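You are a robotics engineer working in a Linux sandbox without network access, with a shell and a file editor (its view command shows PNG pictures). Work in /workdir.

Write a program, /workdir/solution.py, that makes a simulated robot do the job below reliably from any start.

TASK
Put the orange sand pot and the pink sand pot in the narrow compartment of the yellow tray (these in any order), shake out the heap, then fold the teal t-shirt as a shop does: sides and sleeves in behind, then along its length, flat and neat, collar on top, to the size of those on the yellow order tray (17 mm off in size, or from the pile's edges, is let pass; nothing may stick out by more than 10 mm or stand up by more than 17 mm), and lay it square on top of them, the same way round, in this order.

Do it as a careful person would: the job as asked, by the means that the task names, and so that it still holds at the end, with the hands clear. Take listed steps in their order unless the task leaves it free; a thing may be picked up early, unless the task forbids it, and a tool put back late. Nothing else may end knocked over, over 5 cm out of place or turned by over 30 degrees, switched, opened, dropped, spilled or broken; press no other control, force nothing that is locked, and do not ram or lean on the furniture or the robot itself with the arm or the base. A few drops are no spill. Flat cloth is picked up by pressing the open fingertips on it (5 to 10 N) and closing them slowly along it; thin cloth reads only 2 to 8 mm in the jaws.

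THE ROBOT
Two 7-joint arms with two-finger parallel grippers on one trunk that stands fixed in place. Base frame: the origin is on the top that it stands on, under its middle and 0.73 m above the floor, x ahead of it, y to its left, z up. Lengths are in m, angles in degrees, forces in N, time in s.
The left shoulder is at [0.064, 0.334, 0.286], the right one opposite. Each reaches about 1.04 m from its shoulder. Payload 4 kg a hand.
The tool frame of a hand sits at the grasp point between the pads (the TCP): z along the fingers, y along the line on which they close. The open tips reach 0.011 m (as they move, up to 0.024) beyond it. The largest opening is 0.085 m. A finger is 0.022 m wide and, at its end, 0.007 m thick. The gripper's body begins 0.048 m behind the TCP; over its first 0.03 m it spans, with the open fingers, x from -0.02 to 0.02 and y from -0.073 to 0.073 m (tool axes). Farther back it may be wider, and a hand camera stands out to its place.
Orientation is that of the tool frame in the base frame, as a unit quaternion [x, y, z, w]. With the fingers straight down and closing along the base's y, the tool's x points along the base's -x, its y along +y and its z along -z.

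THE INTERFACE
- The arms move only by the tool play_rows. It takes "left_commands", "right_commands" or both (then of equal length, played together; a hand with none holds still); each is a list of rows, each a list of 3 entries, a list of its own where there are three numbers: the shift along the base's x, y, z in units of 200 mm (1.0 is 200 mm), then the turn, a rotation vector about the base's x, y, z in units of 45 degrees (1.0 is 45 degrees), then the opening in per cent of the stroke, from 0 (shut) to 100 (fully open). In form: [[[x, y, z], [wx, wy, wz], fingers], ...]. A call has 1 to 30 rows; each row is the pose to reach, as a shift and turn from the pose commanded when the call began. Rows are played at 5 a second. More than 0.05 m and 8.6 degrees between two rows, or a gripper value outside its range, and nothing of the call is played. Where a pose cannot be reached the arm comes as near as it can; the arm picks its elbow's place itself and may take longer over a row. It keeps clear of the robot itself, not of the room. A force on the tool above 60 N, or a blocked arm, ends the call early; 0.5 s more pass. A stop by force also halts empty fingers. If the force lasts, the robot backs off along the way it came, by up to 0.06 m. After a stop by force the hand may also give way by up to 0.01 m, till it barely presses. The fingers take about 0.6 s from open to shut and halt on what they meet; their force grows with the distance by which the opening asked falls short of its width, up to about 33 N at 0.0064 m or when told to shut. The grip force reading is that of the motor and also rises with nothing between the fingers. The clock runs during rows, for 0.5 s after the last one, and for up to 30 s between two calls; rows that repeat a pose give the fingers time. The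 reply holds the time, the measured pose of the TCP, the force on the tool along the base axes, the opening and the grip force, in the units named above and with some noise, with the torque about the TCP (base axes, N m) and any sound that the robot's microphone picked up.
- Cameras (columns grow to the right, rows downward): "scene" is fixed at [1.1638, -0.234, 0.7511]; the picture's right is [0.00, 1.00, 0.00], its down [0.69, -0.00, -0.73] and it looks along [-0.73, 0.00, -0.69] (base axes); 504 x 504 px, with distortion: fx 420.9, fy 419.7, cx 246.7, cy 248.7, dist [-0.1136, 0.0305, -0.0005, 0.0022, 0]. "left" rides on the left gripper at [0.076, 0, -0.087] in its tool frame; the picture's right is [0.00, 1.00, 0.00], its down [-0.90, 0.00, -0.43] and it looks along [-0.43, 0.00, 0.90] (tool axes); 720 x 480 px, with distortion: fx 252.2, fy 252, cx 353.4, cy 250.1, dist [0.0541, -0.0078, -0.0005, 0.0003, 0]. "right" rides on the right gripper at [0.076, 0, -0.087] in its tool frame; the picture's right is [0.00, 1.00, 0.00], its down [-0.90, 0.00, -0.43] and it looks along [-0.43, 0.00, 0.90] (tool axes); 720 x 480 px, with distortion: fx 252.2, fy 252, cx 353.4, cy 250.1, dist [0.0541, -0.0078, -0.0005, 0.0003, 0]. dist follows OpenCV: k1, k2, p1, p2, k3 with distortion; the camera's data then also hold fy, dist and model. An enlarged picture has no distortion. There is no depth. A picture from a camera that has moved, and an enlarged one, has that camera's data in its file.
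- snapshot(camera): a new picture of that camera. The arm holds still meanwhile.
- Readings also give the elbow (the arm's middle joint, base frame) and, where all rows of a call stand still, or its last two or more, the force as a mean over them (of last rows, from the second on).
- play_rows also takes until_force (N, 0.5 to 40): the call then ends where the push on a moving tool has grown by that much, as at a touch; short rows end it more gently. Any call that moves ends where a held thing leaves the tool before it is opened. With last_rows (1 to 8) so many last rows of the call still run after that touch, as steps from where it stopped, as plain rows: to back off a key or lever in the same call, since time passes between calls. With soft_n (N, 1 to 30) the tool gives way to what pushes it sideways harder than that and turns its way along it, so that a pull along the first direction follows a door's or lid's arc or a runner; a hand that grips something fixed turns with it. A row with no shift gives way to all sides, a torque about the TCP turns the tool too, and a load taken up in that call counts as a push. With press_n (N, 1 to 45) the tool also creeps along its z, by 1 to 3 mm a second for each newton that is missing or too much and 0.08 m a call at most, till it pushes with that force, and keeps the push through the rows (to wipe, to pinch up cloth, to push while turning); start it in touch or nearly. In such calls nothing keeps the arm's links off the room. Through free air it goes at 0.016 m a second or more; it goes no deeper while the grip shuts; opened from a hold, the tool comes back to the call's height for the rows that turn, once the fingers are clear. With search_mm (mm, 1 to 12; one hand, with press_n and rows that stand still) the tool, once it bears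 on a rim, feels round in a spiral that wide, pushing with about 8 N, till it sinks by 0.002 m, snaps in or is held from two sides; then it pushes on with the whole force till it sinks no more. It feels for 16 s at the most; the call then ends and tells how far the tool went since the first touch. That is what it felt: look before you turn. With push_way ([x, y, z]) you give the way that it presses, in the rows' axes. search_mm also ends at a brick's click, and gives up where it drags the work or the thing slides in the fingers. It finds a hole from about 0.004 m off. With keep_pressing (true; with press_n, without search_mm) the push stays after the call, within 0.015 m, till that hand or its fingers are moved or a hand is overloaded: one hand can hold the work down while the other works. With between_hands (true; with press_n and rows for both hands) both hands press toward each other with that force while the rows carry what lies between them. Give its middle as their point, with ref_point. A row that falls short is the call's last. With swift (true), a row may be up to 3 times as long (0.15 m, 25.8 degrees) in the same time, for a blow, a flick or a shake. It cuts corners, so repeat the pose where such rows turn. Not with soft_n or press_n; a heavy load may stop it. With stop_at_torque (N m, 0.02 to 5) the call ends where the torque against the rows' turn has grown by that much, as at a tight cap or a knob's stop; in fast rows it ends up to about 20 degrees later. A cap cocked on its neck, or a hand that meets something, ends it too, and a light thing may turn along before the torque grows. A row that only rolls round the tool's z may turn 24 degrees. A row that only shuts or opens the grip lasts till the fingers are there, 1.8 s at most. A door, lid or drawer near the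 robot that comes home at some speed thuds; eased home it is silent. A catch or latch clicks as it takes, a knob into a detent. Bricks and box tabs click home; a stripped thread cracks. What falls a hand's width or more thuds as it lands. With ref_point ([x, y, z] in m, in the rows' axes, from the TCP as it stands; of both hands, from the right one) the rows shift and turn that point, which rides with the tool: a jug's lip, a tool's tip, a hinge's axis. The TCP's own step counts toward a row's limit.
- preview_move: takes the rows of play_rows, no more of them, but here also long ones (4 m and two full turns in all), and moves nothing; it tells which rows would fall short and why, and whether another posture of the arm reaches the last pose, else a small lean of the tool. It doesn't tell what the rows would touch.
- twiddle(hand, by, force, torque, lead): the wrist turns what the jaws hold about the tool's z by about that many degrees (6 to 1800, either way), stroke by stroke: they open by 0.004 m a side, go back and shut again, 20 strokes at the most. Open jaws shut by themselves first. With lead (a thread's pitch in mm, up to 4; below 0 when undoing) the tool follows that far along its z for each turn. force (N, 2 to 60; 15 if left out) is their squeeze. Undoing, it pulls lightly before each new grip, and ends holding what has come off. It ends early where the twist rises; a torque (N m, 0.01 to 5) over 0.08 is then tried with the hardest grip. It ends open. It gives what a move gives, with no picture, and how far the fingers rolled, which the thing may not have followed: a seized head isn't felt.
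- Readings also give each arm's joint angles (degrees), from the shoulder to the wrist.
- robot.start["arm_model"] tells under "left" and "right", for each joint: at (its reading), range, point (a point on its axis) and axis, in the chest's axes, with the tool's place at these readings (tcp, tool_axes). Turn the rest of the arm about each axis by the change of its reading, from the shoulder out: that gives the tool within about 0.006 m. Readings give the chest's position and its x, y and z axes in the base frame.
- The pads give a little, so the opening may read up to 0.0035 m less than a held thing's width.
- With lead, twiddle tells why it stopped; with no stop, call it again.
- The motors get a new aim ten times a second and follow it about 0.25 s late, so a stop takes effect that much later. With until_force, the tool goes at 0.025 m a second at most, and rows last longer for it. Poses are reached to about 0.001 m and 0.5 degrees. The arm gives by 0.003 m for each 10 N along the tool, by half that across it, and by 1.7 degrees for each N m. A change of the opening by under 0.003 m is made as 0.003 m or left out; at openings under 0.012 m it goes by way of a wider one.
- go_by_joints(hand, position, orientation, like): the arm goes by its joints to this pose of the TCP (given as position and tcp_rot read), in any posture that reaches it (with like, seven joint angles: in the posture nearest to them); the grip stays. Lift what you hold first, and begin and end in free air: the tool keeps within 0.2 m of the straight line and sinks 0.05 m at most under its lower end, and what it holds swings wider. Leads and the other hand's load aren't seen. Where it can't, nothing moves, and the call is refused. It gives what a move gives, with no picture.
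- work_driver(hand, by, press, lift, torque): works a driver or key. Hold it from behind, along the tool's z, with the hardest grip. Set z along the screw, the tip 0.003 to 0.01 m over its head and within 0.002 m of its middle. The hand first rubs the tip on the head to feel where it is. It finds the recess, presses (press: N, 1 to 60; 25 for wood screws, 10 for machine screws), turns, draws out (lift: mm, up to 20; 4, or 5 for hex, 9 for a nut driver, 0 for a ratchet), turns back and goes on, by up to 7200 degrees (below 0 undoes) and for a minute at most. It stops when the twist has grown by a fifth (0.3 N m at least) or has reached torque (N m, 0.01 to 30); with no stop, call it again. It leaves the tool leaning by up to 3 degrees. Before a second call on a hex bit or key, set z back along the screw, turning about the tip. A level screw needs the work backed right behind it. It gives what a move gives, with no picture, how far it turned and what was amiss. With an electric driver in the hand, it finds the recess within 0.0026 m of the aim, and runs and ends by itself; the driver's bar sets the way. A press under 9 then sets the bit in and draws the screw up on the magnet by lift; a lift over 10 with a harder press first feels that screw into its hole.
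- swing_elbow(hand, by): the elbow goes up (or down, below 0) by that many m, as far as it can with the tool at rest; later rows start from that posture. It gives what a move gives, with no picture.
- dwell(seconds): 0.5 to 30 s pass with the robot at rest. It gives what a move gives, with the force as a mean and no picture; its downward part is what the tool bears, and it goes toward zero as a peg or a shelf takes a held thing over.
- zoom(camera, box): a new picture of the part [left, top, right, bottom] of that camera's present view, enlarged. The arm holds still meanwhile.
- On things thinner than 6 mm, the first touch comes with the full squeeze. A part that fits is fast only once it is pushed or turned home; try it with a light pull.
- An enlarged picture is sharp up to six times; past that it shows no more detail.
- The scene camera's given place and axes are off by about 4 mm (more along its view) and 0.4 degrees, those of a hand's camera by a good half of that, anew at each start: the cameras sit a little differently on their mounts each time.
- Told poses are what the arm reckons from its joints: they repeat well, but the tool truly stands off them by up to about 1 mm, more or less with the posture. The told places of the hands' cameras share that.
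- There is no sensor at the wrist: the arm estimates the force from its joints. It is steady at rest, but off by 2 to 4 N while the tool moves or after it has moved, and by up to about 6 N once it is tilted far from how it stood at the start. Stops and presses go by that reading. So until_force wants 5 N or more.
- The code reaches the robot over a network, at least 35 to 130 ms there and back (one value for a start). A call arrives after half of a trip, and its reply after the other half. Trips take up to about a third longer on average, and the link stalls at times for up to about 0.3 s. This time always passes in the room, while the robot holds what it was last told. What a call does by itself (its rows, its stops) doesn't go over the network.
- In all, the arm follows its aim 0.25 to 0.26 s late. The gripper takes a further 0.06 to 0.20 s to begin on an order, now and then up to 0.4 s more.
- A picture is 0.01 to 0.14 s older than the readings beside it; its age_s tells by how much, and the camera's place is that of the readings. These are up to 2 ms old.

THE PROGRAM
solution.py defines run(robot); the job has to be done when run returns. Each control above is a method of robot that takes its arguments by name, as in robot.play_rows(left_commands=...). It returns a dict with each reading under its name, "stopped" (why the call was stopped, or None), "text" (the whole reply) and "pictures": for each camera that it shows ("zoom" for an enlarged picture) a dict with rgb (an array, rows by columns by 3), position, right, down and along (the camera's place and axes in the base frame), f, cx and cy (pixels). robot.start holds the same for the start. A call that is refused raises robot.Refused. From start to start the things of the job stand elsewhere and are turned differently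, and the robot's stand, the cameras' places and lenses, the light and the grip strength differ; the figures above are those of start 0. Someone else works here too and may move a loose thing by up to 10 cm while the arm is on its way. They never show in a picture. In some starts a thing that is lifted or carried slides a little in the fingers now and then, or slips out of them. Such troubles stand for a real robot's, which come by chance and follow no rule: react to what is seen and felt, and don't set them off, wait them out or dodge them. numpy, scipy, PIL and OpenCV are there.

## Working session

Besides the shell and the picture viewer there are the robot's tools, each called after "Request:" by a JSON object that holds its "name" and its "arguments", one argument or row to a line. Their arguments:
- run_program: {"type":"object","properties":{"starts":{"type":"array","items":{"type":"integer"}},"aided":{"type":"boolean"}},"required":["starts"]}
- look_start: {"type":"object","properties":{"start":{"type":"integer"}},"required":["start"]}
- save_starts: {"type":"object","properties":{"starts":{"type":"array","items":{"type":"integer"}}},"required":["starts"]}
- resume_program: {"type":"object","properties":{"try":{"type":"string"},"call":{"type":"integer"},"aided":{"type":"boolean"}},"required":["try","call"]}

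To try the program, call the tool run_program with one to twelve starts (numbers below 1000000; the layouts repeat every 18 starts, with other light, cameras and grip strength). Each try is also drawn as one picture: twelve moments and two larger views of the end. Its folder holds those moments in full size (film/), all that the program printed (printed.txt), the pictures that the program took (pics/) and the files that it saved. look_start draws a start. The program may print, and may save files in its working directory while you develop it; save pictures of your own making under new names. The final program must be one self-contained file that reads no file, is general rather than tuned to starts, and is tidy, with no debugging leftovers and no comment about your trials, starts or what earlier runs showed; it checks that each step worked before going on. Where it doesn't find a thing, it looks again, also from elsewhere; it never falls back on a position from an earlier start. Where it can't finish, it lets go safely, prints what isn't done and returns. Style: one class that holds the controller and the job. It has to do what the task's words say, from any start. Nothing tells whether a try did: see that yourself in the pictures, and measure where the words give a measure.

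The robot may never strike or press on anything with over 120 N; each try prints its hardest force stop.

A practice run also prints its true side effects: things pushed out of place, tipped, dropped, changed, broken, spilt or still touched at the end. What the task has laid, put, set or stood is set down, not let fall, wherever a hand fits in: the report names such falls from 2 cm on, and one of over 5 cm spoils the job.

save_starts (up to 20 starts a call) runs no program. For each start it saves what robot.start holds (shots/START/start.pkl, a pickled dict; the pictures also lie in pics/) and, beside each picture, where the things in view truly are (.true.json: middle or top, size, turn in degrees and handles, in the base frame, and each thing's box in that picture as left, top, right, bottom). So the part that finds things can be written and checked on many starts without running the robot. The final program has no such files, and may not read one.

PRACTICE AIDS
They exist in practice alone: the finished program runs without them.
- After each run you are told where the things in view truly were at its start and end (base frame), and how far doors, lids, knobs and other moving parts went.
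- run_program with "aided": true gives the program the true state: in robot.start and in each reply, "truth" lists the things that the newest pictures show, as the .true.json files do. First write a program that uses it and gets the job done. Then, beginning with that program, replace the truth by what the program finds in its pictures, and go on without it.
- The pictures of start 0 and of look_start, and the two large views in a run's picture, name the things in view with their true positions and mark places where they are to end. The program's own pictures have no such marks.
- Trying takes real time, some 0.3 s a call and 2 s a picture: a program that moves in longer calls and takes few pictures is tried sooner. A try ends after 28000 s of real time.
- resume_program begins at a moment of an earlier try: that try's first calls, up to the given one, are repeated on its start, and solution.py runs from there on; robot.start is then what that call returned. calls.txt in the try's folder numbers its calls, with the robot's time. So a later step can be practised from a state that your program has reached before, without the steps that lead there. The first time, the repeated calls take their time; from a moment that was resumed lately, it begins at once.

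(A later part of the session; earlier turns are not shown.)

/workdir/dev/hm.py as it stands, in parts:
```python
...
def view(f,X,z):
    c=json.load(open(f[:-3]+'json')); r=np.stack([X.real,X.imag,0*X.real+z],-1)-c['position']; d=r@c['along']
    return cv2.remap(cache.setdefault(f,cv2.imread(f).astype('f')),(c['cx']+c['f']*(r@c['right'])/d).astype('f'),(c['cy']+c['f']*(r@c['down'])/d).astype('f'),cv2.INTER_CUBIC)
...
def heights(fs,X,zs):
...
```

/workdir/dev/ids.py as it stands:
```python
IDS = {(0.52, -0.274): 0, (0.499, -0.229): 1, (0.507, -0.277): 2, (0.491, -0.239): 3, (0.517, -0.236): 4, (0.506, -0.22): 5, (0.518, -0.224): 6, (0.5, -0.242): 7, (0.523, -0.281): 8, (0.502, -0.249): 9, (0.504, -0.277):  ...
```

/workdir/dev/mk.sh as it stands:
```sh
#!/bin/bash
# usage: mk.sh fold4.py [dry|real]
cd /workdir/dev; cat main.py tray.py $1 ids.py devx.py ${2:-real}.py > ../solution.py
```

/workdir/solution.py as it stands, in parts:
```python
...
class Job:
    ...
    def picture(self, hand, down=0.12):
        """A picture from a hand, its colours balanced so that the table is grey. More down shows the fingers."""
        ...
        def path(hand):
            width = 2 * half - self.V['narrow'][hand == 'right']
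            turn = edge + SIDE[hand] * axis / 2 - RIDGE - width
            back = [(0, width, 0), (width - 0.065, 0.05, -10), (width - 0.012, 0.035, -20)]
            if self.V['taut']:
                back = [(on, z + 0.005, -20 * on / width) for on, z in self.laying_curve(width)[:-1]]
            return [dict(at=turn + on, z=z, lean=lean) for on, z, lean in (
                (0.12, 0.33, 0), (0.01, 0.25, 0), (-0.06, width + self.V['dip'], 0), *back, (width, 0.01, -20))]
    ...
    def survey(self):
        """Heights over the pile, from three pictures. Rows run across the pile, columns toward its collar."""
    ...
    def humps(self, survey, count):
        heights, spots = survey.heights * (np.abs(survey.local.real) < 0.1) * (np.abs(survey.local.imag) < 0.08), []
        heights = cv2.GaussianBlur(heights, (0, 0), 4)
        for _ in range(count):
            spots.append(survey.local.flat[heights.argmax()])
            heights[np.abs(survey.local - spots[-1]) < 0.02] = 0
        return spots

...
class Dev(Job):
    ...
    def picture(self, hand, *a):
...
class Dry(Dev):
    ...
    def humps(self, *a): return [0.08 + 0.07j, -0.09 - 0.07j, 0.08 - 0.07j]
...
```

```bash
cd /workdir/dev; sed -n 232,260p main.py; cat tray.py; ./mk.sh fold10.py; python3 -c "import ast;ast.parse(open('/workdir/solution.py').read())"; tail -20 /workdir/solution.py
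```

```text
        """A picture from a hand, its colours balanced so that the table is grey. More down shows the fingers."""
        camera = self.robot.start['pictures'][hand]
        f, cx, cy = camera['f'], camera['cx'], camera['cy']
        top, bottom = max(0, int(cy + (down - 1.12) * f)), int(cy + down * f)
        half = 0.75 * (bottom - top)
        picture = self.robot.zoom(camera=hand, box=[int(cx - half), top, int(cx + half), bottom])['pictures']['zoom']
        picture = dict(picture, rgb=cv2.GaussianBlur(np.asarray(picture['rgb'], np.float32), (0, 0), 0.8))
        if hand not in self.wood:
            view = self.top_view(picture, 0)
            colours = view[view[..., 0] > 10]
            self.wood[hand] = np.median(colours / colours[:, :1], axis=0)
        return dict(picture, rgb=picture['rgb'] / self.wood[hand])

    @staticmethod
    def top_view(picture, z, spots=MAP):
        """What a picture shows of a level plane, as a map; black where it shows nothing."""
        rays = np.stack([spots.real, spots.imag, np.full(spots.shape, z)], -1) - picture['position']
        depth = np.maximum(rays @ picture['along'], 1e-3)
        columns = picture['cx'] + picture['f'] * (rays @ picture['right']) / depth
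        rows = picture['cy'] + picture['f'] * (rays @ picture['down']) / depth
        return cv2.remap(picture['rgb'], columns.astype(np.float32), rows.astype(np.float32), cv2.INTER_LINEAR)

    @staticmethod
    def teal(view):
        red, green, blue = cv2.split(view)
        return ((green > 1.42 * red) & (blue < 1.7 * green) & (green > 20)).astype(np.uint8)

    @staticmethod
    def largest(mask):

    # ---------------------------------------------------------------- tray and pots

    @staticmethod
    def blueness(view):
        return np.where(view.sum(-1) > 10, view[..., 2] / (view[..., 0] + 1), 1)

    @staticmethod
    def box(points, way):
        """Middle and size of the box round some points, along a way and across it."""
        local = points / way
        low, high = (complex(f(local.real), f(local.imag)) for f in (np.min, np.max))
        return (low + high) / 2 * way, high - low + CELL * (0.5 + 0.5j)

    def tray_in(self, picture):
        """The tray and the pile on it, if a picture shows all of both."""
        view = self.top_view(picture, TRAY_RIM)
        tray = self.largest((self.blueness(view) < 0.72).astype(np.uint8))
        top = self.teal(self.top_view(picture, PILE_EDGE)) & cv2.dilate(tray, disc(3))
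        pile = self.largest(top)
        if pile.sum() * CELL ** 2 < 0.02 or (cv2.dilate(tray, disc(1)) & (view.sum(-1) <= 10)).any():
            return None
        corners = places(cv2.boxPoints(cv2.minAreaRect(cv2.findNonZero(tray))))
        way = unit(max(corners[1:3] - corners[:2], key=abs))
        middle, size = self.box(places(cv2.findNonZero(tray)), way)
        at, extent = self.box(places(cv2.findNonZero(pile)), way)
        way *= np.sign(((at - middle) / way).real)
        printed = places(cv2.findNonZero(pile & (1 - top))).mean()
        return (SimpleNamespace(at=middle, way=way, size=size, near=corners.real.min(),
                                narrow=middle - way * (size.real / 2 - NARROW_FROM_END)),
                SimpleNamespace(at=at, size=extent, top=PILE_TOP, collar=way * np.sign(((at - printed) / way).real)))

    def lids_in(self, picture):
        """Where a picture shows the white lids of upright pots."""
        view = self.top_view(picture, POT)
        blue, seen = self.blueness(view), view[..., 0] > 10
        white = (blue > 1.22) & (blue < 1.85) & (view[..., 0] > 0.45 * np.median(view[..., 0][seen]))
        radius = np.hypot(*np.mgrid[-16:17, -16:17]) * CELL / (POT / 2)
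        core, lid, round_it = (cv2.filter2D(mask.astype(np.float32), -1, part / part.sum()) for mask, part in (
            (white, radius < 0.85), (white, radius < 1.1), (white | ~seen, (radius > 1.2) & (radius < 1.45))))
        count, patches = cv2.connectedComponents(((core > 0.93) & (round_it < 0.4)).astype(np.uint8))
        fits = [(lid - 0.5 * round_it) * (patches == k) for k in range(1, count)]
        return [places(np.argwhere(fit > fit.max() - 0.04)[:, ::-1]).mean() for fit in fits]

    def see_tray(self):
        """Find the tray and the pile, looking again from elsewhere if need be. Gives the picture."""
        for at in (self.tray.at - 0.05 if self.tray else 0.69 - 0.16j, 0.6 - 0.2j, 0.72 - 0.02j, 0.55 + 0.1j):
            picture = self.look('right', at, 0.40, 10)
            found = self.tray_in(picture)
            if found:
                self.tray, self.pile = found
                return picture
        raise Failed('the yellow tray with its pile is nowhere to be seen')

    def stowed(self, lid):
        local = (lid - self.tray.narrow) / self.tray.way
        return abs(local.real) < NARROW_FROM_END - 0.02 and abs(local.imag) < self.tray.size.imag / 2 - 0.015

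    def put_pots(self):
        for attempt in range(10):
            lids = self.lids_in(self.see_tray())
            stowed = [lid for lid in lids if self.stowed(lid)]
            if len(stowed) == 2:
                return
            loose = [lid for lid in lids if not self.stowed(lid)]
            for at in (0.48 - 0.2j, 0.5 - 0.36j, 0.45 + 0.1j):
                loose = loose or [lid for lid in self.lids_in(self.look('right', at)) if not self.stowed(lid)]
            if not loose:
                raise Failed('a sand pot is nowhere to be seen')
            inward = 1j * self.tray.way * np.sign((1j * self.tray.way).real)
            mouth = self.tray.narrow - inward * (self.tray.size.imag / 2 + POT)
            slot = self.tray.narrow + inward * 0.045 * (-1 if any(((lid - self.tray.narrow) / inward).real > 0 for lid in stowed) else 1)
            if self.take_pot(min(loose, key=lambda lid: abs(lid - mouth)), inward):
                self.set_pot(mouth, slot, inward)
        raise Failed('the sand pots are not both in the narrow compartment')

    def take_pot(self, at, closing):
        """Come down round a pot in steps, making sure after each that it still stands there."""
        yaw = degrees(closing) + 90
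        for z, leeway in ((0.12, 0.05), (POT + 0.012, 0.01), (0.011, 0.008)):
            self.move({'right': dict(at=at, z=z, yaw=yaw, grip=90)}, **(dict(until_force=7) if z < POT else dict(rest=1)))
            if self.now['stopped']:
                break
            lids = sorted(self.lids_in(self.picture('right', 0.6)), key=lambda lid: abs(lid - at))
            if not lids or abs(lids[0] - at) > leeway or self.stowed(lids[0]):
                break
            at = lids[0]
            if z > 0.1 and len(lids) > 1 and abs(lids[1] - at) < 0.11 and not self.stowed(lids[1]):
                yaw = (degrees(lids[1] - at) - 45) % 180 + 45
        else:
            self.move({'right': dict(grip=0)})
            if abs(self.now['right_finger_gap'] - POT) < 0.006:
                return True
            self.move({'right': dict(grip=90)})
        self.move({'right': dict(z=0.12)})
        return False

    def set_pot(self, mouth, slot, along):
        """Carry the pot just clear of the rim into the compartment, and set it down."""
        grasp = self.pose('right')[1].real
        self.move({'right': dict(z=grasp + 0.006)}, {'right': dict(at=mouth, z=grasp + 0.008, yaw=degrees(along) + 90)},
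                  {'right': dict(z=grasp + TRAY_RIM + 0.009)}, step=0.03)
        if self.now['right_finger_gap'] > POT / 2:
            self.move({'right': dict(at=slot)}, step=0.03)
        if self.now['right_finger_gap'] > POT / 2:
            self.move({'right': dict(z=grasp + TRAY_FLOOR - 0.001)}, until_force=15)
        self.move({'right': dict(grip=72)})
        self.move({'right': dict(z=0.12)})
    V['narrow'], V['line'] = [((0.058, 0.070), (0.008, 0.006)), ((0.052, 0.064), (0.011, 0.009))][i % 2]
    V['inset'] = [0.045, 0.055][i // 2 % 2]
    V['opening'] = [70, 85, 100][i // 4]
    V['slip'] = [0.015, 0.03, 0.045][i % 3]
    V['stroke'] = [0, 0.066, 0, 0.070][(i + i // 4) % 4]
    return V

def run(robot):
    import traceback
    s = Dev(robot)
    me = IDS[tuple(s.thing('orange sand pot')['centre'][:2])]
    s.V = variant(me); s.log(me, s.V)
    try:
        s.ready('right', 180); s.ready('left', 90)
        s.put_pots(); s.log('POTS DONE', s.tray, s.pile)
        shirt, fit = s.spread(); s.log('SPREAD DONE')
        s.fold(shirt, fit)
    except Exception:
        s.say(traceback.format_exc()[-300:])
    s.say('done')
```

```bash
cd /workdir/dev; ls /workdir; cat hr.py; ls /workdir/*/024_start7 /workdir/*/024_start7/pics 2>/dev/null | head -60
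```

```text
dev
pics
runs
shots
solution.py
start0
tmp
# stereo height map of a resumed run of start 7
import sys,glob,cv2,json,numpy as np,hm
ims=[]
for D in sys.argv[1].split(','):
    fs=[f for f in sorted(glob.glob('/workdir/runs/'+D+'/pics/*_zoom.png')) if json.load(open(f[:-3]+'json'))['position'][2]<0.6]
    at,c=0.686-0.127j,np.exp(1j*np.radians(92)); res=.001
    a,b=np.meshgrid(np.arange(-.13,.13,res),np.arange(-.15,.15,res),indexing='ij'); X=at+c*(b-1j*a)
    G=fs[-2:]; Z,C=hm.heights(G,X,np.arange(0.0,0.095,0.001))
    im=hm.view(G[-1],X,0.06); im=cv2.convertScaleAbs(im,alpha=190/np.percentile(im[...,2],90))
    h=cv2.applyColorMap(np.clip((Z-0.046)/0.04*255,0,255).astype('B'),cv2.COLORMAP_TURBO)
    for i in (im,h): cv2.rectangle(i,(150-114,130-94),(150+114,130+94),(0,0,255),1)
    print(np.median(Z[50:210,50:250])); ims.append(cv2.resize(np.hstack([im,h]),None,fx=1.6,fy=1.6))
cv2.imwrite('/tmp/m.png',np.vstack(ims))
/workdir/runs/024_start7:
calls.txt
film
film.png
log.txt
pics
printed.txt
solution.py
v01.png
v02.png

/workdir/runs/024_start7/pics:
130_zoom.json
130_zoom.png
131_left.json
131_left.png
132_right.json
132_right.png
133_scene.json
133_scene.png
137_zoom.json
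137_zoom.png
147_zoom.json
147_zoom.png
149_zoom.json
149_zoom.png
155_zoom.json
155_zoom.png
158_zoom.json
158_zoom.png
161_zoom.json
161_zoom.png
162_zoom.json
162_zoom.png
```

```bash
cd /workdir/dev; cat > /tmp/ts.py <<'E'
import sys,json,glob,cv2,numpy as np,time
sys.path.insert(0,'/workdir')
import solution as S
from types import SimpleNamespace as N
fs=[f for f in sorted(glob.glob('/workdir/runs/024_start7/pics/*_zoom.png')) if json.load(open(f[:-3]+'json'))['position'][2]<0.6][-3:]
print(fs)
class R:
    start={'pictures':{'right':dict(f=252,cx=353,cy=250)}}
    def zoom(s,**k):
        f=fs.pop(0); j=json.load(open(f[:-3]+'json')); j['rgb']=cv2.imread(f)[:,:,::-1]
        return {'pictures':{'zoom':j}}
J=S.Job(R()); J.pile=N(at=0.686-0.127j,collar=np.exp(1j*np.radians(92)))
J.look=lambda *a:J.picture('right')
t=time.time(); s=J.survey(); print(time.time()-t, np.median(s.heights[60:220,60:240]), s.view.dtype); print(J.humps(s,4))
E
python3 /tmp/ts.py
```

```text
['/workdir/runs/024_start7/pics/137_zoom.png', '/workdir/runs/024_start7/pics/158_zoom.png', '/workdir/runs/024_start7/pics/161_zoom.png']
1.0576331615447998 0.0735 float32
[np.complex128(-0.07299999999999993-0.05899999999999994j), np.complex128(-0.0409999999999999+0.02100000000000013j), np.complex128(0.09200000000000022+0.05400000000000016j), np.complex128(0.05600000000000019+0.05700000000000016j)]
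```

Request:
{"name": "run_program", "arguments": {
  "starts": [100,101,102,103,104,105,106,107,108,109,110,111],
  "aided": true
}}

```text
start 100: the program ran to its end; ended at 366 s after 170 calls; force stops 0; side effects: none; picture: runs/025_start100/film.png
truly, at the start (base frame, m): orange sand pot middle [0.504, -0.277, 0.022], turned 10.0 degrees; narrow compartment of the yellow tray top [0.739, -0.291, 0.004], turned 5.0 degrees; pink sand pot middle [0.515, -0.171, 0.022], turned 4.0 degrees; teal t-shirt middle [0.253, -0.165, 0.032], its own corners (two of the hem, then the upper outer ends) [[0.249, -0.086, 0.001], [0.258, -0.158, 0.001], [0.155, -0.214, 0.001], [0.33, -0.11, 0.001]], the middle of its top edge [0.231, -0.249, 0.005], 20% lying open; folded teal t-shirt middle [0.724, -0.114, 0.035], turned 5.0 degrees; batik mat middle [0.692, 0.18, 0.024], its own corners [[0.651, 0.261, 0.001], [0.789, 0.179, 0.003], [0.74, 0.238, 0.024], [0.624, 0.122, 0.001]], 22% lying open
truly, at the end (base frame, m): orange sand pot middle [0.786, -0.283, 0.026], turned 21.0 degrees; narrow compartment of the yellow tray top [0.739, -0.291, 0.004], turned 5.0 degrees; pink sand pot middle [0.696, -0.289, 0.026], turned 5.0 degrees; teal t-shirt middle [0.727, -0.13, 0.058], its own corners (two of the hem, then the upper outer ends) [[0.684, -0.037, 0.05], [0.801, -0.044, 0.05], [0.707, -0.053, 0.051], [0.708, -0.095, 0.054]], the middle of its top edge [0.708, -0.017, 0.047], 28% lying open; folded teal t-shirt middle [0.724, -0.114, 0.035], turned 5.0 degrees; folded teal t-shirt middle [0.722, -0.116, 0.014], turned 5.0 degrees; yellow order tray middle [0.727, -0.156, 0.008], turned 5.0 degrees; batik mat middle [0.692, 0.18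, 0.023], its own corners [[0.651, 0.261, 0.001], [0.79, 0.179, 0.003], [0.739, 0.237, 0.024], [0.625, 0.121, 0.001]], 22% lying open
done

start 101: the program ran to its end; ended at 360 s after 168 calls; force stops 0; side effects: none; picture: runs/025_start101/film.png
truly, at the start (base frame, m): orange sand pot middle [0.512, -0.262, 0.022], turned 16.0 degrees; narrow compartment of the yellow tray top [0.709, -0.304, 0.004], turned -6.0 degrees; pink sand pot middle [0.516, -0.125, 0.022], turned 26.0 degrees; teal t-shirt middle [0.235, -0.159, 0.032], its own corners (two of the hem, then the upper outer ends) [[0.239, -0.238, 0.001], [0.23, -0.166, 0.001], [0.333, -0.11, 0.001], [0.158, -0.214, 0.001]], the middle of its top edge [0.257, -0.075, 0.005], 20% lying open; batik mat middle [0.692, 0.18, 0.024], its own corners [[0.651, 0.261, 0.001], [0.789, 0.179, 0.003], [0.74, 0.238, 0.024], [0.624, 0.122, 0.001]], 22% lying open
truly, at the end (base frame, m): orange sand pot middle [0.754, -0.308, 0.026], turned 17.0 degrees; narrow compartment of the yellow tray top [0.709, -0.304, 0.004], turned -6.0 degrees; pink sand pot middle [0.665, -0.299, 0.026], turned 25.0 degrees; teal t-shirt middle [0.752, -0.029, 0.051], its own corners (two of the hem, then the upper outer ends) [[0.73, 0.016, 0.016], [0.842, -0.051, 0.041], [0.759, 0.005, 0.019], [0.777, -0.037, 0.056]], the middle of its top edge [0.769, 0.018, 0.003], 24% lying open; folded teal t-shirt middle [0.729, -0.127, 0.035], turned -6.0 degrees; folded teal t-shirt middle [0.728, -0.129, 0.014], turned -7.0 degrees; yellow order tray middle [0.724, -0.169, 0.008], turned -6.0 degrees; batik mat middle [0.692, 0.18, 0.024], its own corners [[0.651, 0.261, 0.001], [0.79, 0.179, 0.003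], [0.74, 0.238, 0.024], [0.624, 0.121, 0.001]], 22% lying open
done

start 102: the program ran to its end; ended at 331 s after 156 calls; force stops 0; side effects: none; picture: runs/025_start102/film.png
truly, at the start (base frame, m): orange sand pot middle [0.513, -0.247, 0.022], turned 13.0 degrees; narrow compartment of the yellow tray top [0.725, -0.294, 0.004], turned 8.0 degrees; pink sand pot middle [0.512, -0.142, 0.022], turned -8.0 degrees; teal t-shirt middle [0.253, -0.165, 0.032], its own corners (two of the hem, then the upper outer ends) [[0.249, -0.086, 0.001], [0.258, -0.158, 0.001], [0.155, -0.214, 0.001], [0.33, -0.11, 0.001]], the middle of its top edge [0.231, -0.249, 0.005], 20% lying open; folded teal t-shirt middle [0.701, -0.118, 0.035], turned 8.0 degrees; folded teal t-shirt middle [0.7, -0.12, 0.014], turned 8.0 degrees
truly, at the end (base frame, m): orange sand pot middle [0.775, -0.282, 0.026], turned 20.0 degrees; narrow compartment of the yellow tray top [0.725, -0.294, 0.004], turned 8.0 degrees; pink sand pot middle [0.684, -0.295, 0.026], turned -7.0 degrees; teal t-shirt middle [0.703, -0.14, 0.056], its own corners (two of the hem, then the upper outer ends) [[0.634, -0.06, 0.052], [0.782, -0.032, 0.054], [0.671, -0.085, 0.062], [0.736, -0.092, 0.051]], the middle of its top edge [0.69, -0.025, 0.047], 30% lying open; folded teal t-shirt middle [0.701, -0.118, 0.035], turned 8.0 degrees; folded teal t-shirt middle [0.7, -0.12, 0.014], turned 8.0 degrees; yellow order tray middle [0.706, -0.16, 0.008], turned 8.0 degrees; batik mat middle [0.692, 0.18, 0.024], its own corners [[0.651, 0.261, 0.001], [0.789, 0.179, 0.003], [0.739, 0.237, 0.024], [0.625, 0.121, 0.001]], 22% lying open
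done

start 103: the program ran to its end; ended at 354 s after 168 calls; force stops 0; side effects: none; picture: runs/025_start103/film.png
truly, at the start (base frame, m): orange sand pot middle [0.496, -0.266, 0.022], turned -11.0 degrees; narrow compartment of the yellow tray top [0.725, -0.285, 0.004], turned -9.0 degrees; pink sand pot middle [0.516, -0.116, 0.022], turned 11.0 degrees; teal t-shirt middle [0.253, -0.165, 0.032], its own corners (two of the hem, then the upper outer ends) [[0.249, -0.086, 0.001], [0.258, -0.158, 0.001], [0.155, -0.214, 0.001], [0.33, -0.11, 0.001]], the middle of its top edge [0.231, -0.249, 0.005], 20% lying open
truly, at the end (base frame, m): orange sand pot middle [0.769, -0.292, 0.026], turned -11.0 degrees; narrow compartment of the yellow tray top [0.725, -0.285, 0.004], turned -9.0 degrees; pink sand pot middle [0.68, -0.278, 0.026], turned 11.0 degrees; teal t-shirt middle [0.775, -0.059, 0.062], its own corners (two of the hem, then the upper outer ends) [[0.723, -0.007, 0.06], [0.839, -0.083, 0.05], [0.772, 0.005, 0.06], [0.758, -0.05, 0.047]], the middle of its top edge [0.79, 0.02, 0.027], 23% lying open; folded teal t-shirt middle [0.754, -0.109, 0.035], turned -9.0 degrees; folded teal t-shirt middle [0.752, -0.111, 0.014], turned -9.0 degrees; yellow order tray middle [0.746, -0.151, 0.008], turned -9.0 degrees; batik mat middle [0.692, 0.18, 0.023], its own corners [[0.651, 0.261, 0.001], [0.79, 0.179, 0.003], [0.74, 0.236, 0.024], [0.624, 0.122, 0.001]], 22% lying open
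done

start 104: the program ran to its end; ended at 312 s after 154 calls; force stops 0; side effects: none; picture: runs/025_start104/film.png
truly, at the start (base frame, m): orange sand pot middle [0.5, -0.237, 0.022], turned 21.0 degrees; narrow compartment of the yellow tray top [0.719, -0.291, 0.004], turned -5.0 degrees; pink sand pot middle [0.511, -0.142, 0.022], turned 5.0 degrees; teal t-shirt middle [0.235, -0.159, 0.032], its own corners (two of the hem, then the upper outer ends) [[0.239, -0.238, 0.001], [0.23, -0.166, 0.001], [0.333, -0.11, 0.001], [0.158, -0.214, 0.001]], the middle of its top edge [0.257, -0.075, 0.005], 20% lying open; folded teal t-shirt middle [0.736, -0.114, 0.035], turned -5.0 degrees; batik mat middle [0.692, 0.181, 0.024], its own corners [[0.651, 0.261, 0.001], [0.789, 0.179, 0.003], [0.74, 0.238, 0.024], [0.624, 0.122, 0.001]], 22% lying open; folded teal t-shirt middle [0.734, -0.116, 0.014], turned -6.0 degrees; yellow order tray middle [0.731, -0.156, 0.008], turned -5.0 degrees
truly, at the end (base frame, m): orange sand pot middle [0.763, -0.293, 0.026], turned 23.0 degrees; narrow compartment of the yellow tray top [0.719, -0.291, 0.004], turned -5.0 degrees; pink sand pot middle [0.672, -0.284, 0.026], turned 5.0 degrees; teal t-shirt middle [0.745, -0.017, 0.051], its own corners (two of the hem, then the upper outer ends) [[0.674, 0.028, 0.026], [0.828, -0.037, 0.05], [0.765, 0.016, 0.034], [0.752, -0.015, 0.058]], the middle of its top edge [0.744, 0.006, 0.008], 22% lying open; folded teal t-shirt middle [0.736, -0.114, 0.035], turned -5.0 degrees; folded teal t-shirt middle [0.734, -0.116, 0.014], turned -6.0 degrees; yellow order tray middle [0.731, -0.156, 0.008], turned -5.0 degrees; batik mat middle [0.692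, 0.18, 0.023], its own corners [[0.651, 0.261, 0.001], [0.789, 0.179, 0.003], [0.739, 0.237, 0.024], [0.625, 0.121, 0.001]], 22% lying open
done

start 105: the program ran to its end; ended at 368 s after 177 calls; force stops 0; side effects: none; picture: runs/025_start105/film.png
truly, at the start (base frame, m): orange sand pot middle [0.496, -0.276, 0.022], turned -19.0 degrees; narrow compartment of the yellow tray top [0.684, -0.295, 0.004], turned -12.0 degrees; pink sand pot middle [0.512, -0.142, 0.022], turned 1.0 degrees; teal t-shirt middle [0.253, -0.165, 0.032], its own corners (two of the hem, then the upper outer ends) [[0.249, -0.086, 0.001], [0.258, -0.158, 0.001], [0.155, -0.214, 0.001], [0.33, -0.11, 0.001]], the middle of its top edge [0.231, -0.249, 0.005], 20% lying open; folded teal t-shirt middle [0.723, -0.121, 0.035], turned -12.0 degrees
truly, at the end (base frame, m): orange sand pot middle [0.731, -0.302, 0.026], turned -20.0 degrees; narrow compartment of the yellow tray top [0.684, -0.295, 0.004], turned -12.0 degrees; pink sand pot middle [0.642, -0.282, 0.026], turned 1.0 degrees; teal t-shirt middle [0.718, -0.137, 0.058], its own corners (two of the hem, then the upper outer ends) [[0.676, -0.046, 0.053], [0.815, -0.06, 0.052], [0.693, -0.1, 0.07], [0.709, -0.086, 0.053]], the middle of its top edge [0.738, -0.029, 0.047], 28% lying open; folded teal t-shirt middle [0.723, -0.121, 0.035], turned -12.0 degrees; folded teal t-shirt middle [0.721, -0.123, 0.014], turned -13.0 degrees; yellow order tray middle [0.713, -0.162, 0.008], turned -12.0 degrees; batik mat middle [0.692, 0.18, 0.024], its own corners [[0.651, 0.261, 0.001], [0.79, 0.179, 0.003], [0.74, 0.238, 0.024], [0.624, 0.122, 0.001]], 22% lying open
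done

start 106: the program ran to its end; ended at 320 s after 154 calls; force stops 0; side effects: none; picture: runs/025_start106/film.png
truly, at the start (base frame, m): orange sand pot middle [0.5, -0.282, 0.022], turned 5.0 degrees; narrow compartment of the yellow tray top [0.721, -0.29, 0.004], turned -5.0 degrees; pink sand pot middle [0.505, -0.157, 0.022], turned -7.0 degrees; teal t-shirt middle [0.235, -0.159, 0.032], its own corners (two of the hem, then the upper outer ends) [[0.239, -0.238, 0.001], [0.23, -0.166, 0.001], [0.333, -0.11, 0.001], [0.158, -0.214, 0.001]], the middle of its top edge [0.257, -0.075, 0.005], 20% lying open; folded teal t-shirt middle [0.737, -0.113, 0.035], turned -4.0 degrees
truly, at the end (base frame, m): orange sand pot middle [0.767, -0.296, 0.026], turned 5.0 degrees; narrow compartment of the yellow tray top [0.721, -0.29, 0.004], turned -5.0 degrees; pink sand pot middle [0.678, -0.288, 0.026], turned -8.0 degrees; teal t-shirt middle [0.727, -0.107, 0.061], its own corners (two of the hem, then the upper outer ends) [[0.685, -0.035, 0.051], [0.815, -0.046, 0.05], [0.733, -0.067, 0.063], [0.756, -0.085, 0.05]], the middle of its top edge [0.746, -0.005, 0.047], 29% lying open; folded teal t-shirt middle [0.736, -0.113, 0.035], turned -4.0 degrees; folded teal t-shirt middle [0.735, -0.114, 0.014], turned -5.0 degrees; yellow order tray middle [0.732, -0.155, 0.008], turned -5.0 degrees; batik mat middle [0.692, 0.18, 0.024], its own corners [[0.651, 0.261, 0.001], [0.79, 0.179, 0.003], [0.74, 0.237, 0.023], [0.625, 0.121, 0.001]], 22% lying open
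done

start 107: the program ran to its end; ended at 325 s after 155 calls; force stops 0; side effects: none; picture: runs/025_start107/film.png
truly, at the start (base frame, m): orange sand pot middle [0.522, -0.239, 0.022], turned 7.0 degrees; narrow compartment of the yellow tray top [0.739, -0.309, 0.004], turned -6.0 degrees; pink sand pot middle [0.509, -0.163, 0.022], turned 10.0 degrees; teal t-shirt middle [0.253, -0.165, 0.032], its own corners (two of the hem, then the upper outer ends) [[0.249, -0.086, 0.001], [0.258, -0.158, 0.001], [0.155, -0.214, 0.001], [0.33, -0.11, 0.001]], the middle of its top edge [0.231, -0.249, 0.005], 20% lying open; folded teal t-shirt middle [0.757, -0.132, 0.035], turned -5.0 degrees; folded teal t-shirt middle [0.755, -0.134, 0.014], turned -6.0 degrees; yellow order tray middle [0.752, -0.175, 0.008], turned -6.0 degrees; batik mat middle [0.692, 0.18, 0.024], its own corners [[0.651, 0.261, 0.001], [0.789, 0.179, 0.003], [0.74, 0.238, 0.024], [0.624, 0.122, 0.001]], 22% lying open
truly, at the end (base frame, m): orange sand pot middle [0.784, -0.309, 0.026], turned -9.0 degrees; narrow compartment of the yellow tray top [0.739, -0.309, 0.004], turned -6.0 degrees; pink sand pot middle [0.695, -0.301, 0.026], turned 10.0 degrees; teal t-shirt middle [0.751, -0.143, 0.059], its own corners (two of the hem, then the upper outer ends) [[0.69, -0.097, 0.047], [0.816, -0.061, 0.048], [0.731, -0.086, 0.066], [0.742, -0.123, 0.052]], the middle of its top edge [0.755, -0.019, 0.047], 29% lying open; folded teal t-shirt middle [0.757, -0.132, 0.035], turned -5.0 degrees; folded teal t-shirt middle [0.755, -0.134, 0.014], turned -6.0 degrees; yellow order tray middle [0.752, -0.175, 0.008], turned -6.0 degrees; batik mat middle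 [0.692, 0.18, 0.023], its own corners [[0.651, 0.261, 0.001], [0.79, 0.179, 0.003], [0.739, 0.237, 0.024], [0.624, 0.121, 0.001]], 22% lying open
done

start 108: the program ran to its end; ended at 304 s after 149 calls; force stops 0; side effects: none; picture: runs/025_start108/film.png
truly, at the start (base frame, m): orange sand pot middle [0.52, -0.274, 0.022], turned -11.0 degrees; narrow compartment of the yellow tray top [0.73, -0.289, 0.004], turned -13.0 degrees; pink sand pot middle [0.506, -0.153, 0.022], turned -1.0 degrees; teal t-shirt middle [0.235, -0.159, 0.032], its own corners (two of the hem, then the upper outer ends) [[0.239, -0.238, 0.001], [0.23, -0.166, 0.001], [0.333, -0.11, 0.001], [0.158, -0.214, 0.001]], the middle of its top edge [0.257, -0.075, 0.005], 20% lying open; batik mat middle [0.692, 0.18, 0.024], its own corners [[0.651, 0.261, 0.001], [0.789, 0.179, 0.003], [0.74, 0.238, 0.024], [0.624, 0.122, 0.001]], 22% lying open; folded teal t-shirt middle [0.772, -0.116, 0.035], turned -13.0 degrees; folded teal t-shirt middle [0.77, -0.117, 0.014], turned -14.0 degrees; yellow order tray middle [0.761, -0.157, 0.008], turned -13.0 degrees
truly, at the end (base frame, m): orange sand pot middle [0.777, -0.298, 0.026], turned -9.0 degrees; narrow compartment of the yellow tray top [0.73, -0.289, 0.004], turned -13.0 degrees; pink sand pot middle [0.69, -0.277, 0.026], turned -1.0 degrees; teal t-shirt middle [0.77, -0.135, 0.057], its own corners (two of the hem, then the upper outer ends) [[0.753, -0.03, 0.05], [0.905, -0.086, 0.027], [0.78, -0.082, 0.064], [0.789, -0.092, 0.053]], the middle of its top edge [0.805, -0.027, 0.047], 29% lying open; folded teal t-shirt middle [0.771, -0.116, 0.035], turned -13.0 degrees; folded teal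 t-shirt middle [0.77, -0.117, 0.014], turned -14.0 degrees; yellow order tray middle [0.761, -0.157, 0.008], turned -13.0 degrees; batik mat middle [0.692, 0.18, 0.024], its own corners [[0.651, 0.261, 0.001], [0.79, 0.179, 0.003], [0.739, 0.237, 0.024], [0.626, 0.12, 0.001]], 22% lying open
done

start 109: the program ran to its end; ended at 285 s after 140 calls; force stops 0; side effects: none; picture: runs/025_start109/film.png
truly, at the start (base frame, m): orange sand pot middle [0.499, -0.229, 0.022], turned -12.0 degrees; narrow compartment of the yellow tray top [0.701, -0.303, 0.004], turned -7.0 degrees; pink sand pot middle [0.51, -0.14, 0.022], turned -14.0 degrees; teal t-shirt middle [0.235, -0.159, 0.032], its own corners (two of the hem, then the upper outer ends) [[0.239, -0.238, 0.001], [0.23, -0.166, 0.001], [0.333, -0.11, 0.001], [0.158, -0.214, 0.001]], the middle of its top edge [0.257, -0.075, 0.005], 20% lying open
truly, at the end (base frame, m): orange sand pot middle [0.747, -0.308, 0.026], turned -14.0 degrees; narrow compartment of the yellow tray top [0.701, -0.303, 0.004], turned -7.0 degrees; pink sand pot middle [0.661, -0.296, 0.026], turned -14.0 degrees; teal t-shirt middle [0.731, -0.09, 0.061], its own corners (two of the hem, then the upper outer ends) [[0.699, -0.051, 0.047], [0.806, -0.05, 0.048], [0.724, -0.049, 0.054], [0.747, -0.108, 0.051]], the middle of its top edge [0.736, -0.006, 0.024], 26% lying open; folded teal t-shirt middle [0.723, -0.126, 0.035], turned -6.0 degrees; folded teal t-shirt middle [0.721, -0.128, 0.014], turned -7.0 degrees; yellow order tray middle [0.717, -0.168, 0.008], turned -7.0 degrees; batik mat middle [0.692, 0.18, 0.024], its own corners [[0.651, 0.261, 0.001], [0.79, 0.179, 0.003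], [0.74, 0.238, 0.024], [0.624, 0.122, 0.001]], 22% lying open
done

start 110: the program ran to its end; ended at 439 s after 192 calls; force stops 0; side effects: none; picture: runs/025_start110/film.png
truly, at the start (base frame, m): orange sand pot middle [0.507, -0.277, 0.022], turned -36.0 degrees; narrow compartment of the yellow tray top [0.732, -0.273, 0.004], turned -7.0 degrees; pink sand pot middle [0.52, -0.151, 0.022], turned -4.0 degrees; teal t-shirt middle [0.253, -0.165, 0.032], its own corners (two of the hem, then the upper outer ends) [[0.249, -0.086, 0.001], [0.258, -0.158, 0.001], [0.155, -0.214, 0.001], [0.33, -0.11, 0.001]], the middle of its top edge [0.231, -0.249, 0.005], 20% lying open; folded teal t-shirt middle [0.755, -0.096, 0.035], turned -7.0 degrees; batik mat middle [0.692, 0.18, 0.024], its own corners [[0.651, 0.261, 0.001], [0.789, 0.179, 0.003], [0.74, 0.238, 0.024], [0.624, 0.122, 0.001]], 22% lying open; folded teal t-shirt middle [0.753, -0.098, 0.014], turned -8.0 degrees; yellow order tray middle [0.749, -0.138, 0.008], turned -7.0 degrees
truly, at the end (base frame, m): orange sand pot middle [0.778, -0.269, 0.026], turned -36.0 degrees; narrow compartment of the yellow tray top [0.732, -0.273, 0.004], turned -7.0 degrees; pink sand pot middle [0.688, -0.258, 0.026], turned -4.0 degrees; teal t-shirt middle [0.316, 0.003, 0.011], its own corners (two of the hem, then the upper outer ends) [[0.389, 0.097, 0.009], [0.267, 0.16, 0.02], [0.474, 0.098, 0.001], [0.271, -0.171, 0.009]], the middle of its top edge [0.374, -0.131, 0.003], 47% lying open; batik mat middle [0.692, 0.18, 0.023], its own corners [[0.651, 0.261, 0.001], [0.79, 0.179, 0.003], [0.739, 0.236, 0.024], [0.625, 0.121, 0.001]], 22% lying open
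Traceback (most recent call last):
  File "solution.py", line 963, in run
    shirt, fit = s.spread(); s.log('SPREAD DONE')
                 ~~~~~~~~^^
  File "solution.py", line 571, in spread
    raise Failed('the t-shirt would not lie open')
<run_path>.Failed: the t-shirt would not lie open

done

start 111: the program ran to its end; ended at 312 s after 154 calls; force stops 0; side effects: none; picture: runs/025_start111/film.png
truly, at the start (base frame, m): orange sand pot middle [0.491, -0.239, 0.022], turned -24.0 degrees; narrow compartment of the yellow tray top [0.712, -0.307, 0.004], turned -4.0 degrees; pink sand pot middle [0.506, -0.142, 0.022], turned 4.0 degrees; teal t-shirt middle [0.253, -0.165, 0.032], its own corners (two of the hem, then the upper outer ends) [[0.249, -0.086, 0.001], [0.258, -0.158, 0.001], [0.155, -0.214, 0.001], [0.33, -0.11, 0.001]], the middle of its top edge [0.231, -0.249, 0.005], 20% lying open; folded teal t-shirt middle [0.726, -0.13, 0.035], turned -4.0 degrees
truly, at the end (base frame, m): orange sand pot middle [0.757, -0.311, 0.026], turned -20.0 degrees; narrow compartment of the yellow tray top [0.712, -0.307, 0.004], turned -4.0 degrees; pink sand pot middle [0.668, -0.303, 0.026], turned 4.0 degrees; teal t-shirt middle [0.751, -0.044, 0.054], its own corners (two of the hem, then the upper outer ends) [[0.684, -0.027, 0.049], [0.823, -0.054, 0.05], [0.736, 0.013, 0.021], [0.743, -0.011, 0.044]], the middle of its top edge [0.768, 0.001, 0.02], 24% lying open; folded teal t-shirt middle [0.726, -0.13, 0.035], turned -4.0 degrees; folded teal t-shirt middle [0.724, -0.131, 0.014], turned -5.0 degrees; yellow order tray middle [0.722, -0.172, 0.008], turned -4.0 degrees; batik mat middle [0.692, 0.18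, 0.023], its own corners [[0.651, 0.261, 0.001], [0.79, 0.179, 0.003], [0.739, 0.236, 0.024], [0.624, 0.121, 0.001]], 22% lying open
done
```

```bash
cd /workdir/dev; cat vm.py; python3 vm.py 025 100,101,102,103,104,105 250 -4:; cp /tmp/m.png /tmp/m1.png; python3 vm.py 025 106,107,108,109,111 250 -4:; for k in 100 101 102 103 104 105 106 107 108 109 110 111; do echo == $k; grep -h "strip held\|SHORT\|] strip\|on pile" ../runs/025_start$k/log.txt | cut -c1-150; done
```

```text
import sys,glob,cv2,numpy as np
run=sys.argv[1]; ks=sys.argv[2].split(','); H=int(sys.argv[3]) if len(sys.argv)>3 else 200
skip=sys.argv[4] if len(sys.argv)>4 else ''
W=1900; rows=[]
for k in ks:
    fs=sorted(glob.glob(f'/workdir/runs/{run}_start{k}/v*.png'))
    if skip: fs=eval('fs['+skip+']')
    ims=[]
    for f in fs:
        im=cv2.imread(f); im=cv2.resize(im,(int(im.shape[1]*H/im.shape[0]),H),interpolation=cv2.INTER_AREA)
        cv2.putText(im,f'{k}:{f[-6:-4]}',(3,H-4),0,0.45,(0,255,255),1); ims.append(im)
    cur=[]
    for im in ims:
        if sum(i.shape[1] for i in cur)+im.shape[1]>W: rows.append(np.hstack(cur)); cur=[]
        cur.append(im)
    if cur: rows.append(np.hstack(cur))
W=max(r.shape[1] for r in rows)
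cv2.imwrite('/tmp/m.png',np.vstack([np.pad(r,((0,2),(0,W-r.shape[1]),(0,0))) for r in rows]))
== 100
[268.4 1079s] strip (0.389+0.236j) -89.4 len 0.437 widths [0.168, 0.17, 0.17, 0.17, 0.168, 0.168, 0.168, 0.168, 0.17, 0.17, 0.168, 0.168, 0.166]
[286.0 1172s]   strip held l (0.355,0.006,0.0067) yaw 1 lean (17,-0) gap 0.0068 F [0.1, 1.2, 7.2] q [60, 38, 3, 120, 44, 18, 80] el [0.19, 0.11, 0.62]
[286.0 1172s]   strip held r (0.430,0.009,0.0057) yaw 181 lean (-10,0) gap 0.0068 F [-1.7, 0.7, 7.4] q [35, 50, -6, 85, -2, 52, -37] el [0.33, -0.15, 
[296.4 1295s]   on pile l (0.693,-0.192,0.0681) yaw 5 lean (29,-10) gap 0.0068 F [2.0, 1.4, 2.0] q [46, 63, 3, 50, 16, 41, 120] el [0.33, 0.07, 0.48]
[296.4 1295s]   on pile r (0.772,-0.186,0.0685) yaw 185 lean (1,20) gap 0.0065 F [-0.8, -0.4, 0.9] q [0, 71, -11, 28, -10, 80, 3] el [0.46, -0.34, 0.4
== 101
[270.6 1182s] strip (0.383+0.227j) -88.4 len 0.436 widths [0.174, 0.176, 0.176, 0.176, 0.178, 0.178, 0.178, 0.176, 0.174, 0.17, 0.166, 0.162, 0.162]
[289.3 1307s]   strip held l (0.345,-0.004,0.0071) yaw 2 lean (17,0) gap 0.0065 F [1.3, 1.0, 8.0] q [63, 38, 2, 119, 43, 20, 77] el [0.18, 0.1, 0.62]
[289.3 1307s]   strip held r (0.430,0.001,0.0060) yaw 181 lean (-10,-0) gap 0.0079 F [-0.3, 0.5, 5.7] q [34, 50, -6, 86, -2, 53, -36] el [0.33, -0.15,
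[300.1 1438s]   on pile l (0.677,-0.200,0.0685) yaw -6 lean (27,-15) gap 0.0065 F [-1.5, 0.8, 1.6] q [44, 60, 3, 56, 8, 34, 137] el [0.32, 0.08, 0.49]
[300.1 1438s]   on pile r (0.764,-0.209,0.0669) yaw 174 lean (2,20) gap 0.0076 F [0.4, -0.3, 0.0] q [-2, 67, -9, 37, -12, 74, -5] el [0.45, -0.35, 0.4
== 102
[227.9 937s] strip (0.397+0.239j) -90.5 len 0.439 widths [0.166, 0.17, 0.172, 0.174, 0.174, 0.176, 0.174, 0.174, 0.174, 0.174, 0.172, 0.17, 0.166]
[246.0 1023s]   strip held l (0.364,0.009,0.0062) yaw -0 lean (17,-1) gap 0.0048 F [-2.7, 0.1, 6.2] q [59, 38, 4, 120, 43, 17, 83] el [0.2, 0.11, 0.62
[246.0 1023s]   strip held r (0.426,0.011,0.0057) yaw 180 lean (-10,0) gap 0.0068 F [-0.8, 1.2, 6.3] q [36, 50, -6, 86, -2, 52, -38] el [0.32, -0.15, 
[256.6 1136s]   on pile l (0.682,-0.197,0.0680) yaw 8 lean (29,-8) gap 0.0048 F [-2.2, 0.5, 0.9] q [47, 63, 2, 49, 20, 43, 114] el [0.32, 0.06, 0.47]
[256.6 1136s]   on pile r (0.746,-0.188,0.0672) yaw 188 lean (-3,20) gap 0.0064 F [-1.8, 0.6, 0.5] q [0, 69, -12, 31, -9, 81, 6] el [0.45, -0.34, 0.44
== 103
[265.8 1143s] strip (0.389+0.227j) -90.1 len 0.436 widths [0.174, 0.176, 0.178, 0.18, 0.18, 0.182, 0.182, 0.182, 0.182, 0.18, 0.176, 0.176, 0.17]
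[283.8 1262s]   strip held l (0.355,-0.002,0.0069) yaw -0 lean (17,-0) gap 0.0071 F [-0.1, -0.4, 7.9] q [62, 38, 4, 119, 43, 18, 81] el [0.19, 0.1, 0.
[283.8 1262s]   strip held r (0.424,-0.000,0.0061) yaw 180 lean (-10,0) gap 0.0081 F [2.0, 0.7, 6.9] q [35, 49, -5, 87, -3, 51, -37] el [0.32, -0.15, 
[294.8 1388s]   on pile l (0.706,-0.183,0.0686) yaw -9 lean (26,-16) gap 0.0065 F [1.6, 1.0, 2.1] q [40, 62, -1, 53, 9, 35, 144] el [0.35, 0.1, 0.49]
[294.8 1388s]   on pile r (0.776,-0.194,0.0689) yaw 171 lean (3,20) gap 0.0068 F [1.2, 0.0, 1.0] q [0, 68, -8, 33, -12, 75, -9] el [0.45, -0.34, 0.44]
== 104
[224.7 903s] strip (0.394+0.231j) -90.1 len 0.432 widths [0.174, 0.18, 0.182, 0.182, 0.18, 0.182, 0.18, 0.176, 0.17, 0.168, 0.17, 0.174, 0.176]
[242.4 994s]   strip held l (0.352,0.004,0.0080) yaw 0 lean (17,0) gap 0.0074 F [1.0, 0.4, 7.5] q [62, 38, 3, 119, 44, 19, 79] el [0.19, 0.1, 0.62]
[242.4 994s]   strip held r (0.440,0.003,0.0059) yaw 180 lean (-10,0) gap 0.0074 F [0.1, -0.4, 7.1] q [34, 50, -5, 84, -3, 53, -36] el [0.33, -0.15, 0
[253.5 1127s]   on pile l (0.684,-0.182,0.0693) yaw -6 lean (27,-15) gap 0.0074 F [0.1, -0.2, 1.6] q [42, 59, 0, 58, 11, 33, 136] el [0.33, 0.09, 0.5]
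[253.5 1127s]   on pile r (0.773,-0.190,0.0678) yaw 175 lean (2,20) gap 0.007 F [0.4, 2.2, 0.9] q [0, 70, -9, 30, -12, 78, -6] el [0.45, -0.34, 0.43]
== 105
[279.1 1202s] strip (0.388+0.234j) -89.0 len 0.44 widths [0.17, 0.176, 0.178, 0.176, 0.174, 0.176, 0.174, 0.176, 0.174, 0.176, 0.172, 0.17, 0.164]
[296.0 1273s]   strip held l (0.351,0.003,0.0072) yaw 1 lean (17,-0) gap 0.0075 F [1.9, -0.4, 8.4] q [62, 38, 4, 120, 44, 18, 78] el [0.19, 0.1, 0.62]
[296.0 1273s]   strip held r (0.432,0.007,0.0056) yaw 181 lean (-10,-0) gap 0.0088 F [0.0, 0.4, 8.2] q [35, 50, -6, 85, -2, 53, -36] el [0.33, -0.15, 
[307.2 1390s]   on pile l (0.669,-0.179,0.0680) yaw -12 lean (25,-18) gap 0.0071 F [2.0, 1.6, -1.4] q [39, 58, -5, 63, 14, 30, 142] el [0.34, 0.11, 0.
[307.2 1390s]   on pile r (0.750,-0.197,0.0687) yaw 167 lean (4,19) gap 0.0085 F [-1.3, 0.8, 2.0] q [-1, 62, -9, 48, -12, 66, -11] el [0.43, -0.34, 0.
== 106
[236.3 972s] strip (0.388+0.232j) -88.9 len 0.438 widths [0.172, 0.178, 0.18, 0.18, 0.18, 0.18, 0.18, 0.178, 0.176, 0.17, 0.17, 0.166, 0.164]
[251.0 1025s]   strip held l (0.359,0.002,0.0079) yaw 1 lean (17,-0) gap 0.0064 F [-0.4, -2.1, 8.7] q [61, 38, 4, 119, 42, 18, 81] el [0.19, 0.1, 0.62
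[251.0 1025s]   strip held r (0.426,0.005,0.0061) yaw 181 lean (-10,0) gap 0.0064 F [0.0, 0.7, 7.5] q [35, 50, -6, 86, -3, 52, -36] el [0.33, -0.15, 0
[261.4 1144s]   on pile l (0.696,-0.184,0.0682) yaw -5 lean (27,-15) gap 0.006 F [0.1, 1.5, -0.2] q [42, 61, 0, 54, 11, 35, 136] el [0.34, 0.09, 0.49]
[261.4 1144s]   on pile r (0.766,-0.189,0.0678) yaw 175 lean (2,20) gap 0.006 F [0.3, 0.1, 0.9] q [0, 68, -9, 33, -12, 76, -6] el [0.45, -0.34, 0.44]
== 107
[229.3 924s] strip (0.385+0.223j) -89.4 len 0.432 widths [0.172, 0.178, 0.18, 0.178, 0.178, 0.174, 0.174, 0.174, 0.17, 0.168, 0.168, 0.17, 0.17]
[247.1 1011s]   strip held l (0.358,-0.006,0.0072) yaw 1 lean (17,-0) gap 0.0084 F [-0.5, 0.8, 7.1] q [62, 39, 3, 118, 42, 19, 81] el [0.19, 0.1, 0.61
[247.1 1011s]   strip held r (0.420,-0.005,0.0047) yaw 180 lean (-10,-0) gap 0.008 F [0.4, -0.1, 6.6] q [34, 49, -7, 89, -1, 50, -37] el [0.32, -0.16,
[258.5 1139s]   on pile l (0.718,-0.199,0.0678) yaw -6 lean (27,-15) gap 0.008 F [-0.1, 0.4, 1.0] q [40, 65, -2, 45, 12, 40, 138] el [0.36, 0.09, 0.46
[258.5 1139s]   on pile r (0.782,-0.206,0.0681) yaw 174 lean (3,20) gap 0.0076 F [-0.2, 3.4, -0.3] q [-1, 71, -10, 28, -11, 79, -6] el [0.46, -0.34, 0
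== 108
[207.6 911s] strip (0.397+0.236j) -91.5 len 0.443 widths [0.17, 0.176, 0.178, 0.176, 0.178, 0.182, 0.18, 0.18, 0.182, 0.184, 0.184, 0.184, 0.18]
[223.3 967s]   strip held l (0.348,0.007,0.0072) yaw -2 lean (17,-1) gap 0.0079 F [0.4, -0.2, 7.0] q [62, 38, 4, 121, 45, 16, 80] el [0.18, 0.11, 0.62
[223.3 967s]   strip held r (0.437,0.009,0.0056) yaw 178 lean (-10,0) gap 0.0076 F [0.2, 0.1, 7.9] q [35, 51, -5, 83, -3, 54, -38] el [0.33, -0.15, 0.
[235.2 1112s]   on pile l (0.716,-0.168,0.0685) yaw -14 lean (25,-18) gap 0.0072 F [0.0, 0.0, 0.5] q [35, 61, -5, 54, 7, 34, 152] el [0.36, 0.12, 0.49
[235.2 1112s]   on pile r (0.804,-0.190,0.0686) yaw 167 lean (7,20) gap 0.0072 F [-0.3, 1.6, 0.6] q [0, 71, -8, 28, -12, 74, -14] el [0.46, -0.33, 0.4
== 109
[192.5 839s] strip (0.389+0.237j) -90.1 len 0.442 widths [0.178, 0.178, 0.18, 0.18, 0.178, 0.178, 0.18, 0.184, 0.186, 0.186, 0.186, 0.188, 0.186]
[211.5 937s]   strip held l (0.344,0.007,0.0089) yaw -0 lean (17,-1) gap 0.0097 F [-0.1, 0.9, 7.3] q [62, 37, 4, 121, 46, 17, 77] el [0.18, 0.11, 0.62
[211.5 937s]   strip held r (0.432,0.010,0.0056) yaw 180 lean (-10,-0) gap 0.0073 F [-1.5, -1.4, 7.4] q [35, 51, -6, 84, -2, 53, -38] el [0.33, -0.15,
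[222.6 1071s]   on pile l (0.673,-0.187,0.0689) yaw -7 lean (26,-15) gap 0.0092 F [2.1, 2.0, 0.6] q [43, 58, 1, 60, 10, 32, 137] el [0.33, 0.09, 0.51]
[222.6 1071s]   on pile r (0.763,-0.196,0.0677) yaw 173 lean (2,20) gap 0.0073 F [0.2, -0.8, 1.8] q [-1, 67, -9, 37, -12, 74, -7] el [0.45, -0.34, 0.4
== 110
== 111
[224.3 842s] strip (0.391+0.229j) -90.2 len 0.44 widths [0.178, 0.174, 0.176, 0.176, 0.174, 0.176, 0.178, 0.18, 0.18, 0.18, 0.18, 0.174, 0.184]
[240.0 904s]   strip held l (0.358,0.000,0.0072) yaw -0 lean (17,-0) gap 0.0071 F [-0.5, 1.4, 7.2] q [61, 38, 4, 119, 43, 18, 81] el [0.19, 0.1, 0.62]
[240.0 904s]   strip held r (0.425,0.001,0.0069) yaw 180 lean (-10,0) gap 0.0076 F [0.2, -0.2, 8.3] q [34, 49, -6, 87, -2, 51, -37] el [0.33, -0.16, 0
[251.4 1045s]   on pile l (0.688,-0.191,0.0695) yaw -5 lean (27,-14) gap 0.0071 F [-1.2, 2.8, -2.1] q [43, 61, 0, 54, 13, 36, 133] el [0.33, 0.08, 0.4
[251.4 1045s]   on pile r (0.758,-0.197,0.0682) yaw 176 lean (2,20) gap 0.0071 F [-1.4, 1.3, -1.8] q [-2, 66, -10, 39, -11, 73, -4] el [0.44, -0.34, 0
```

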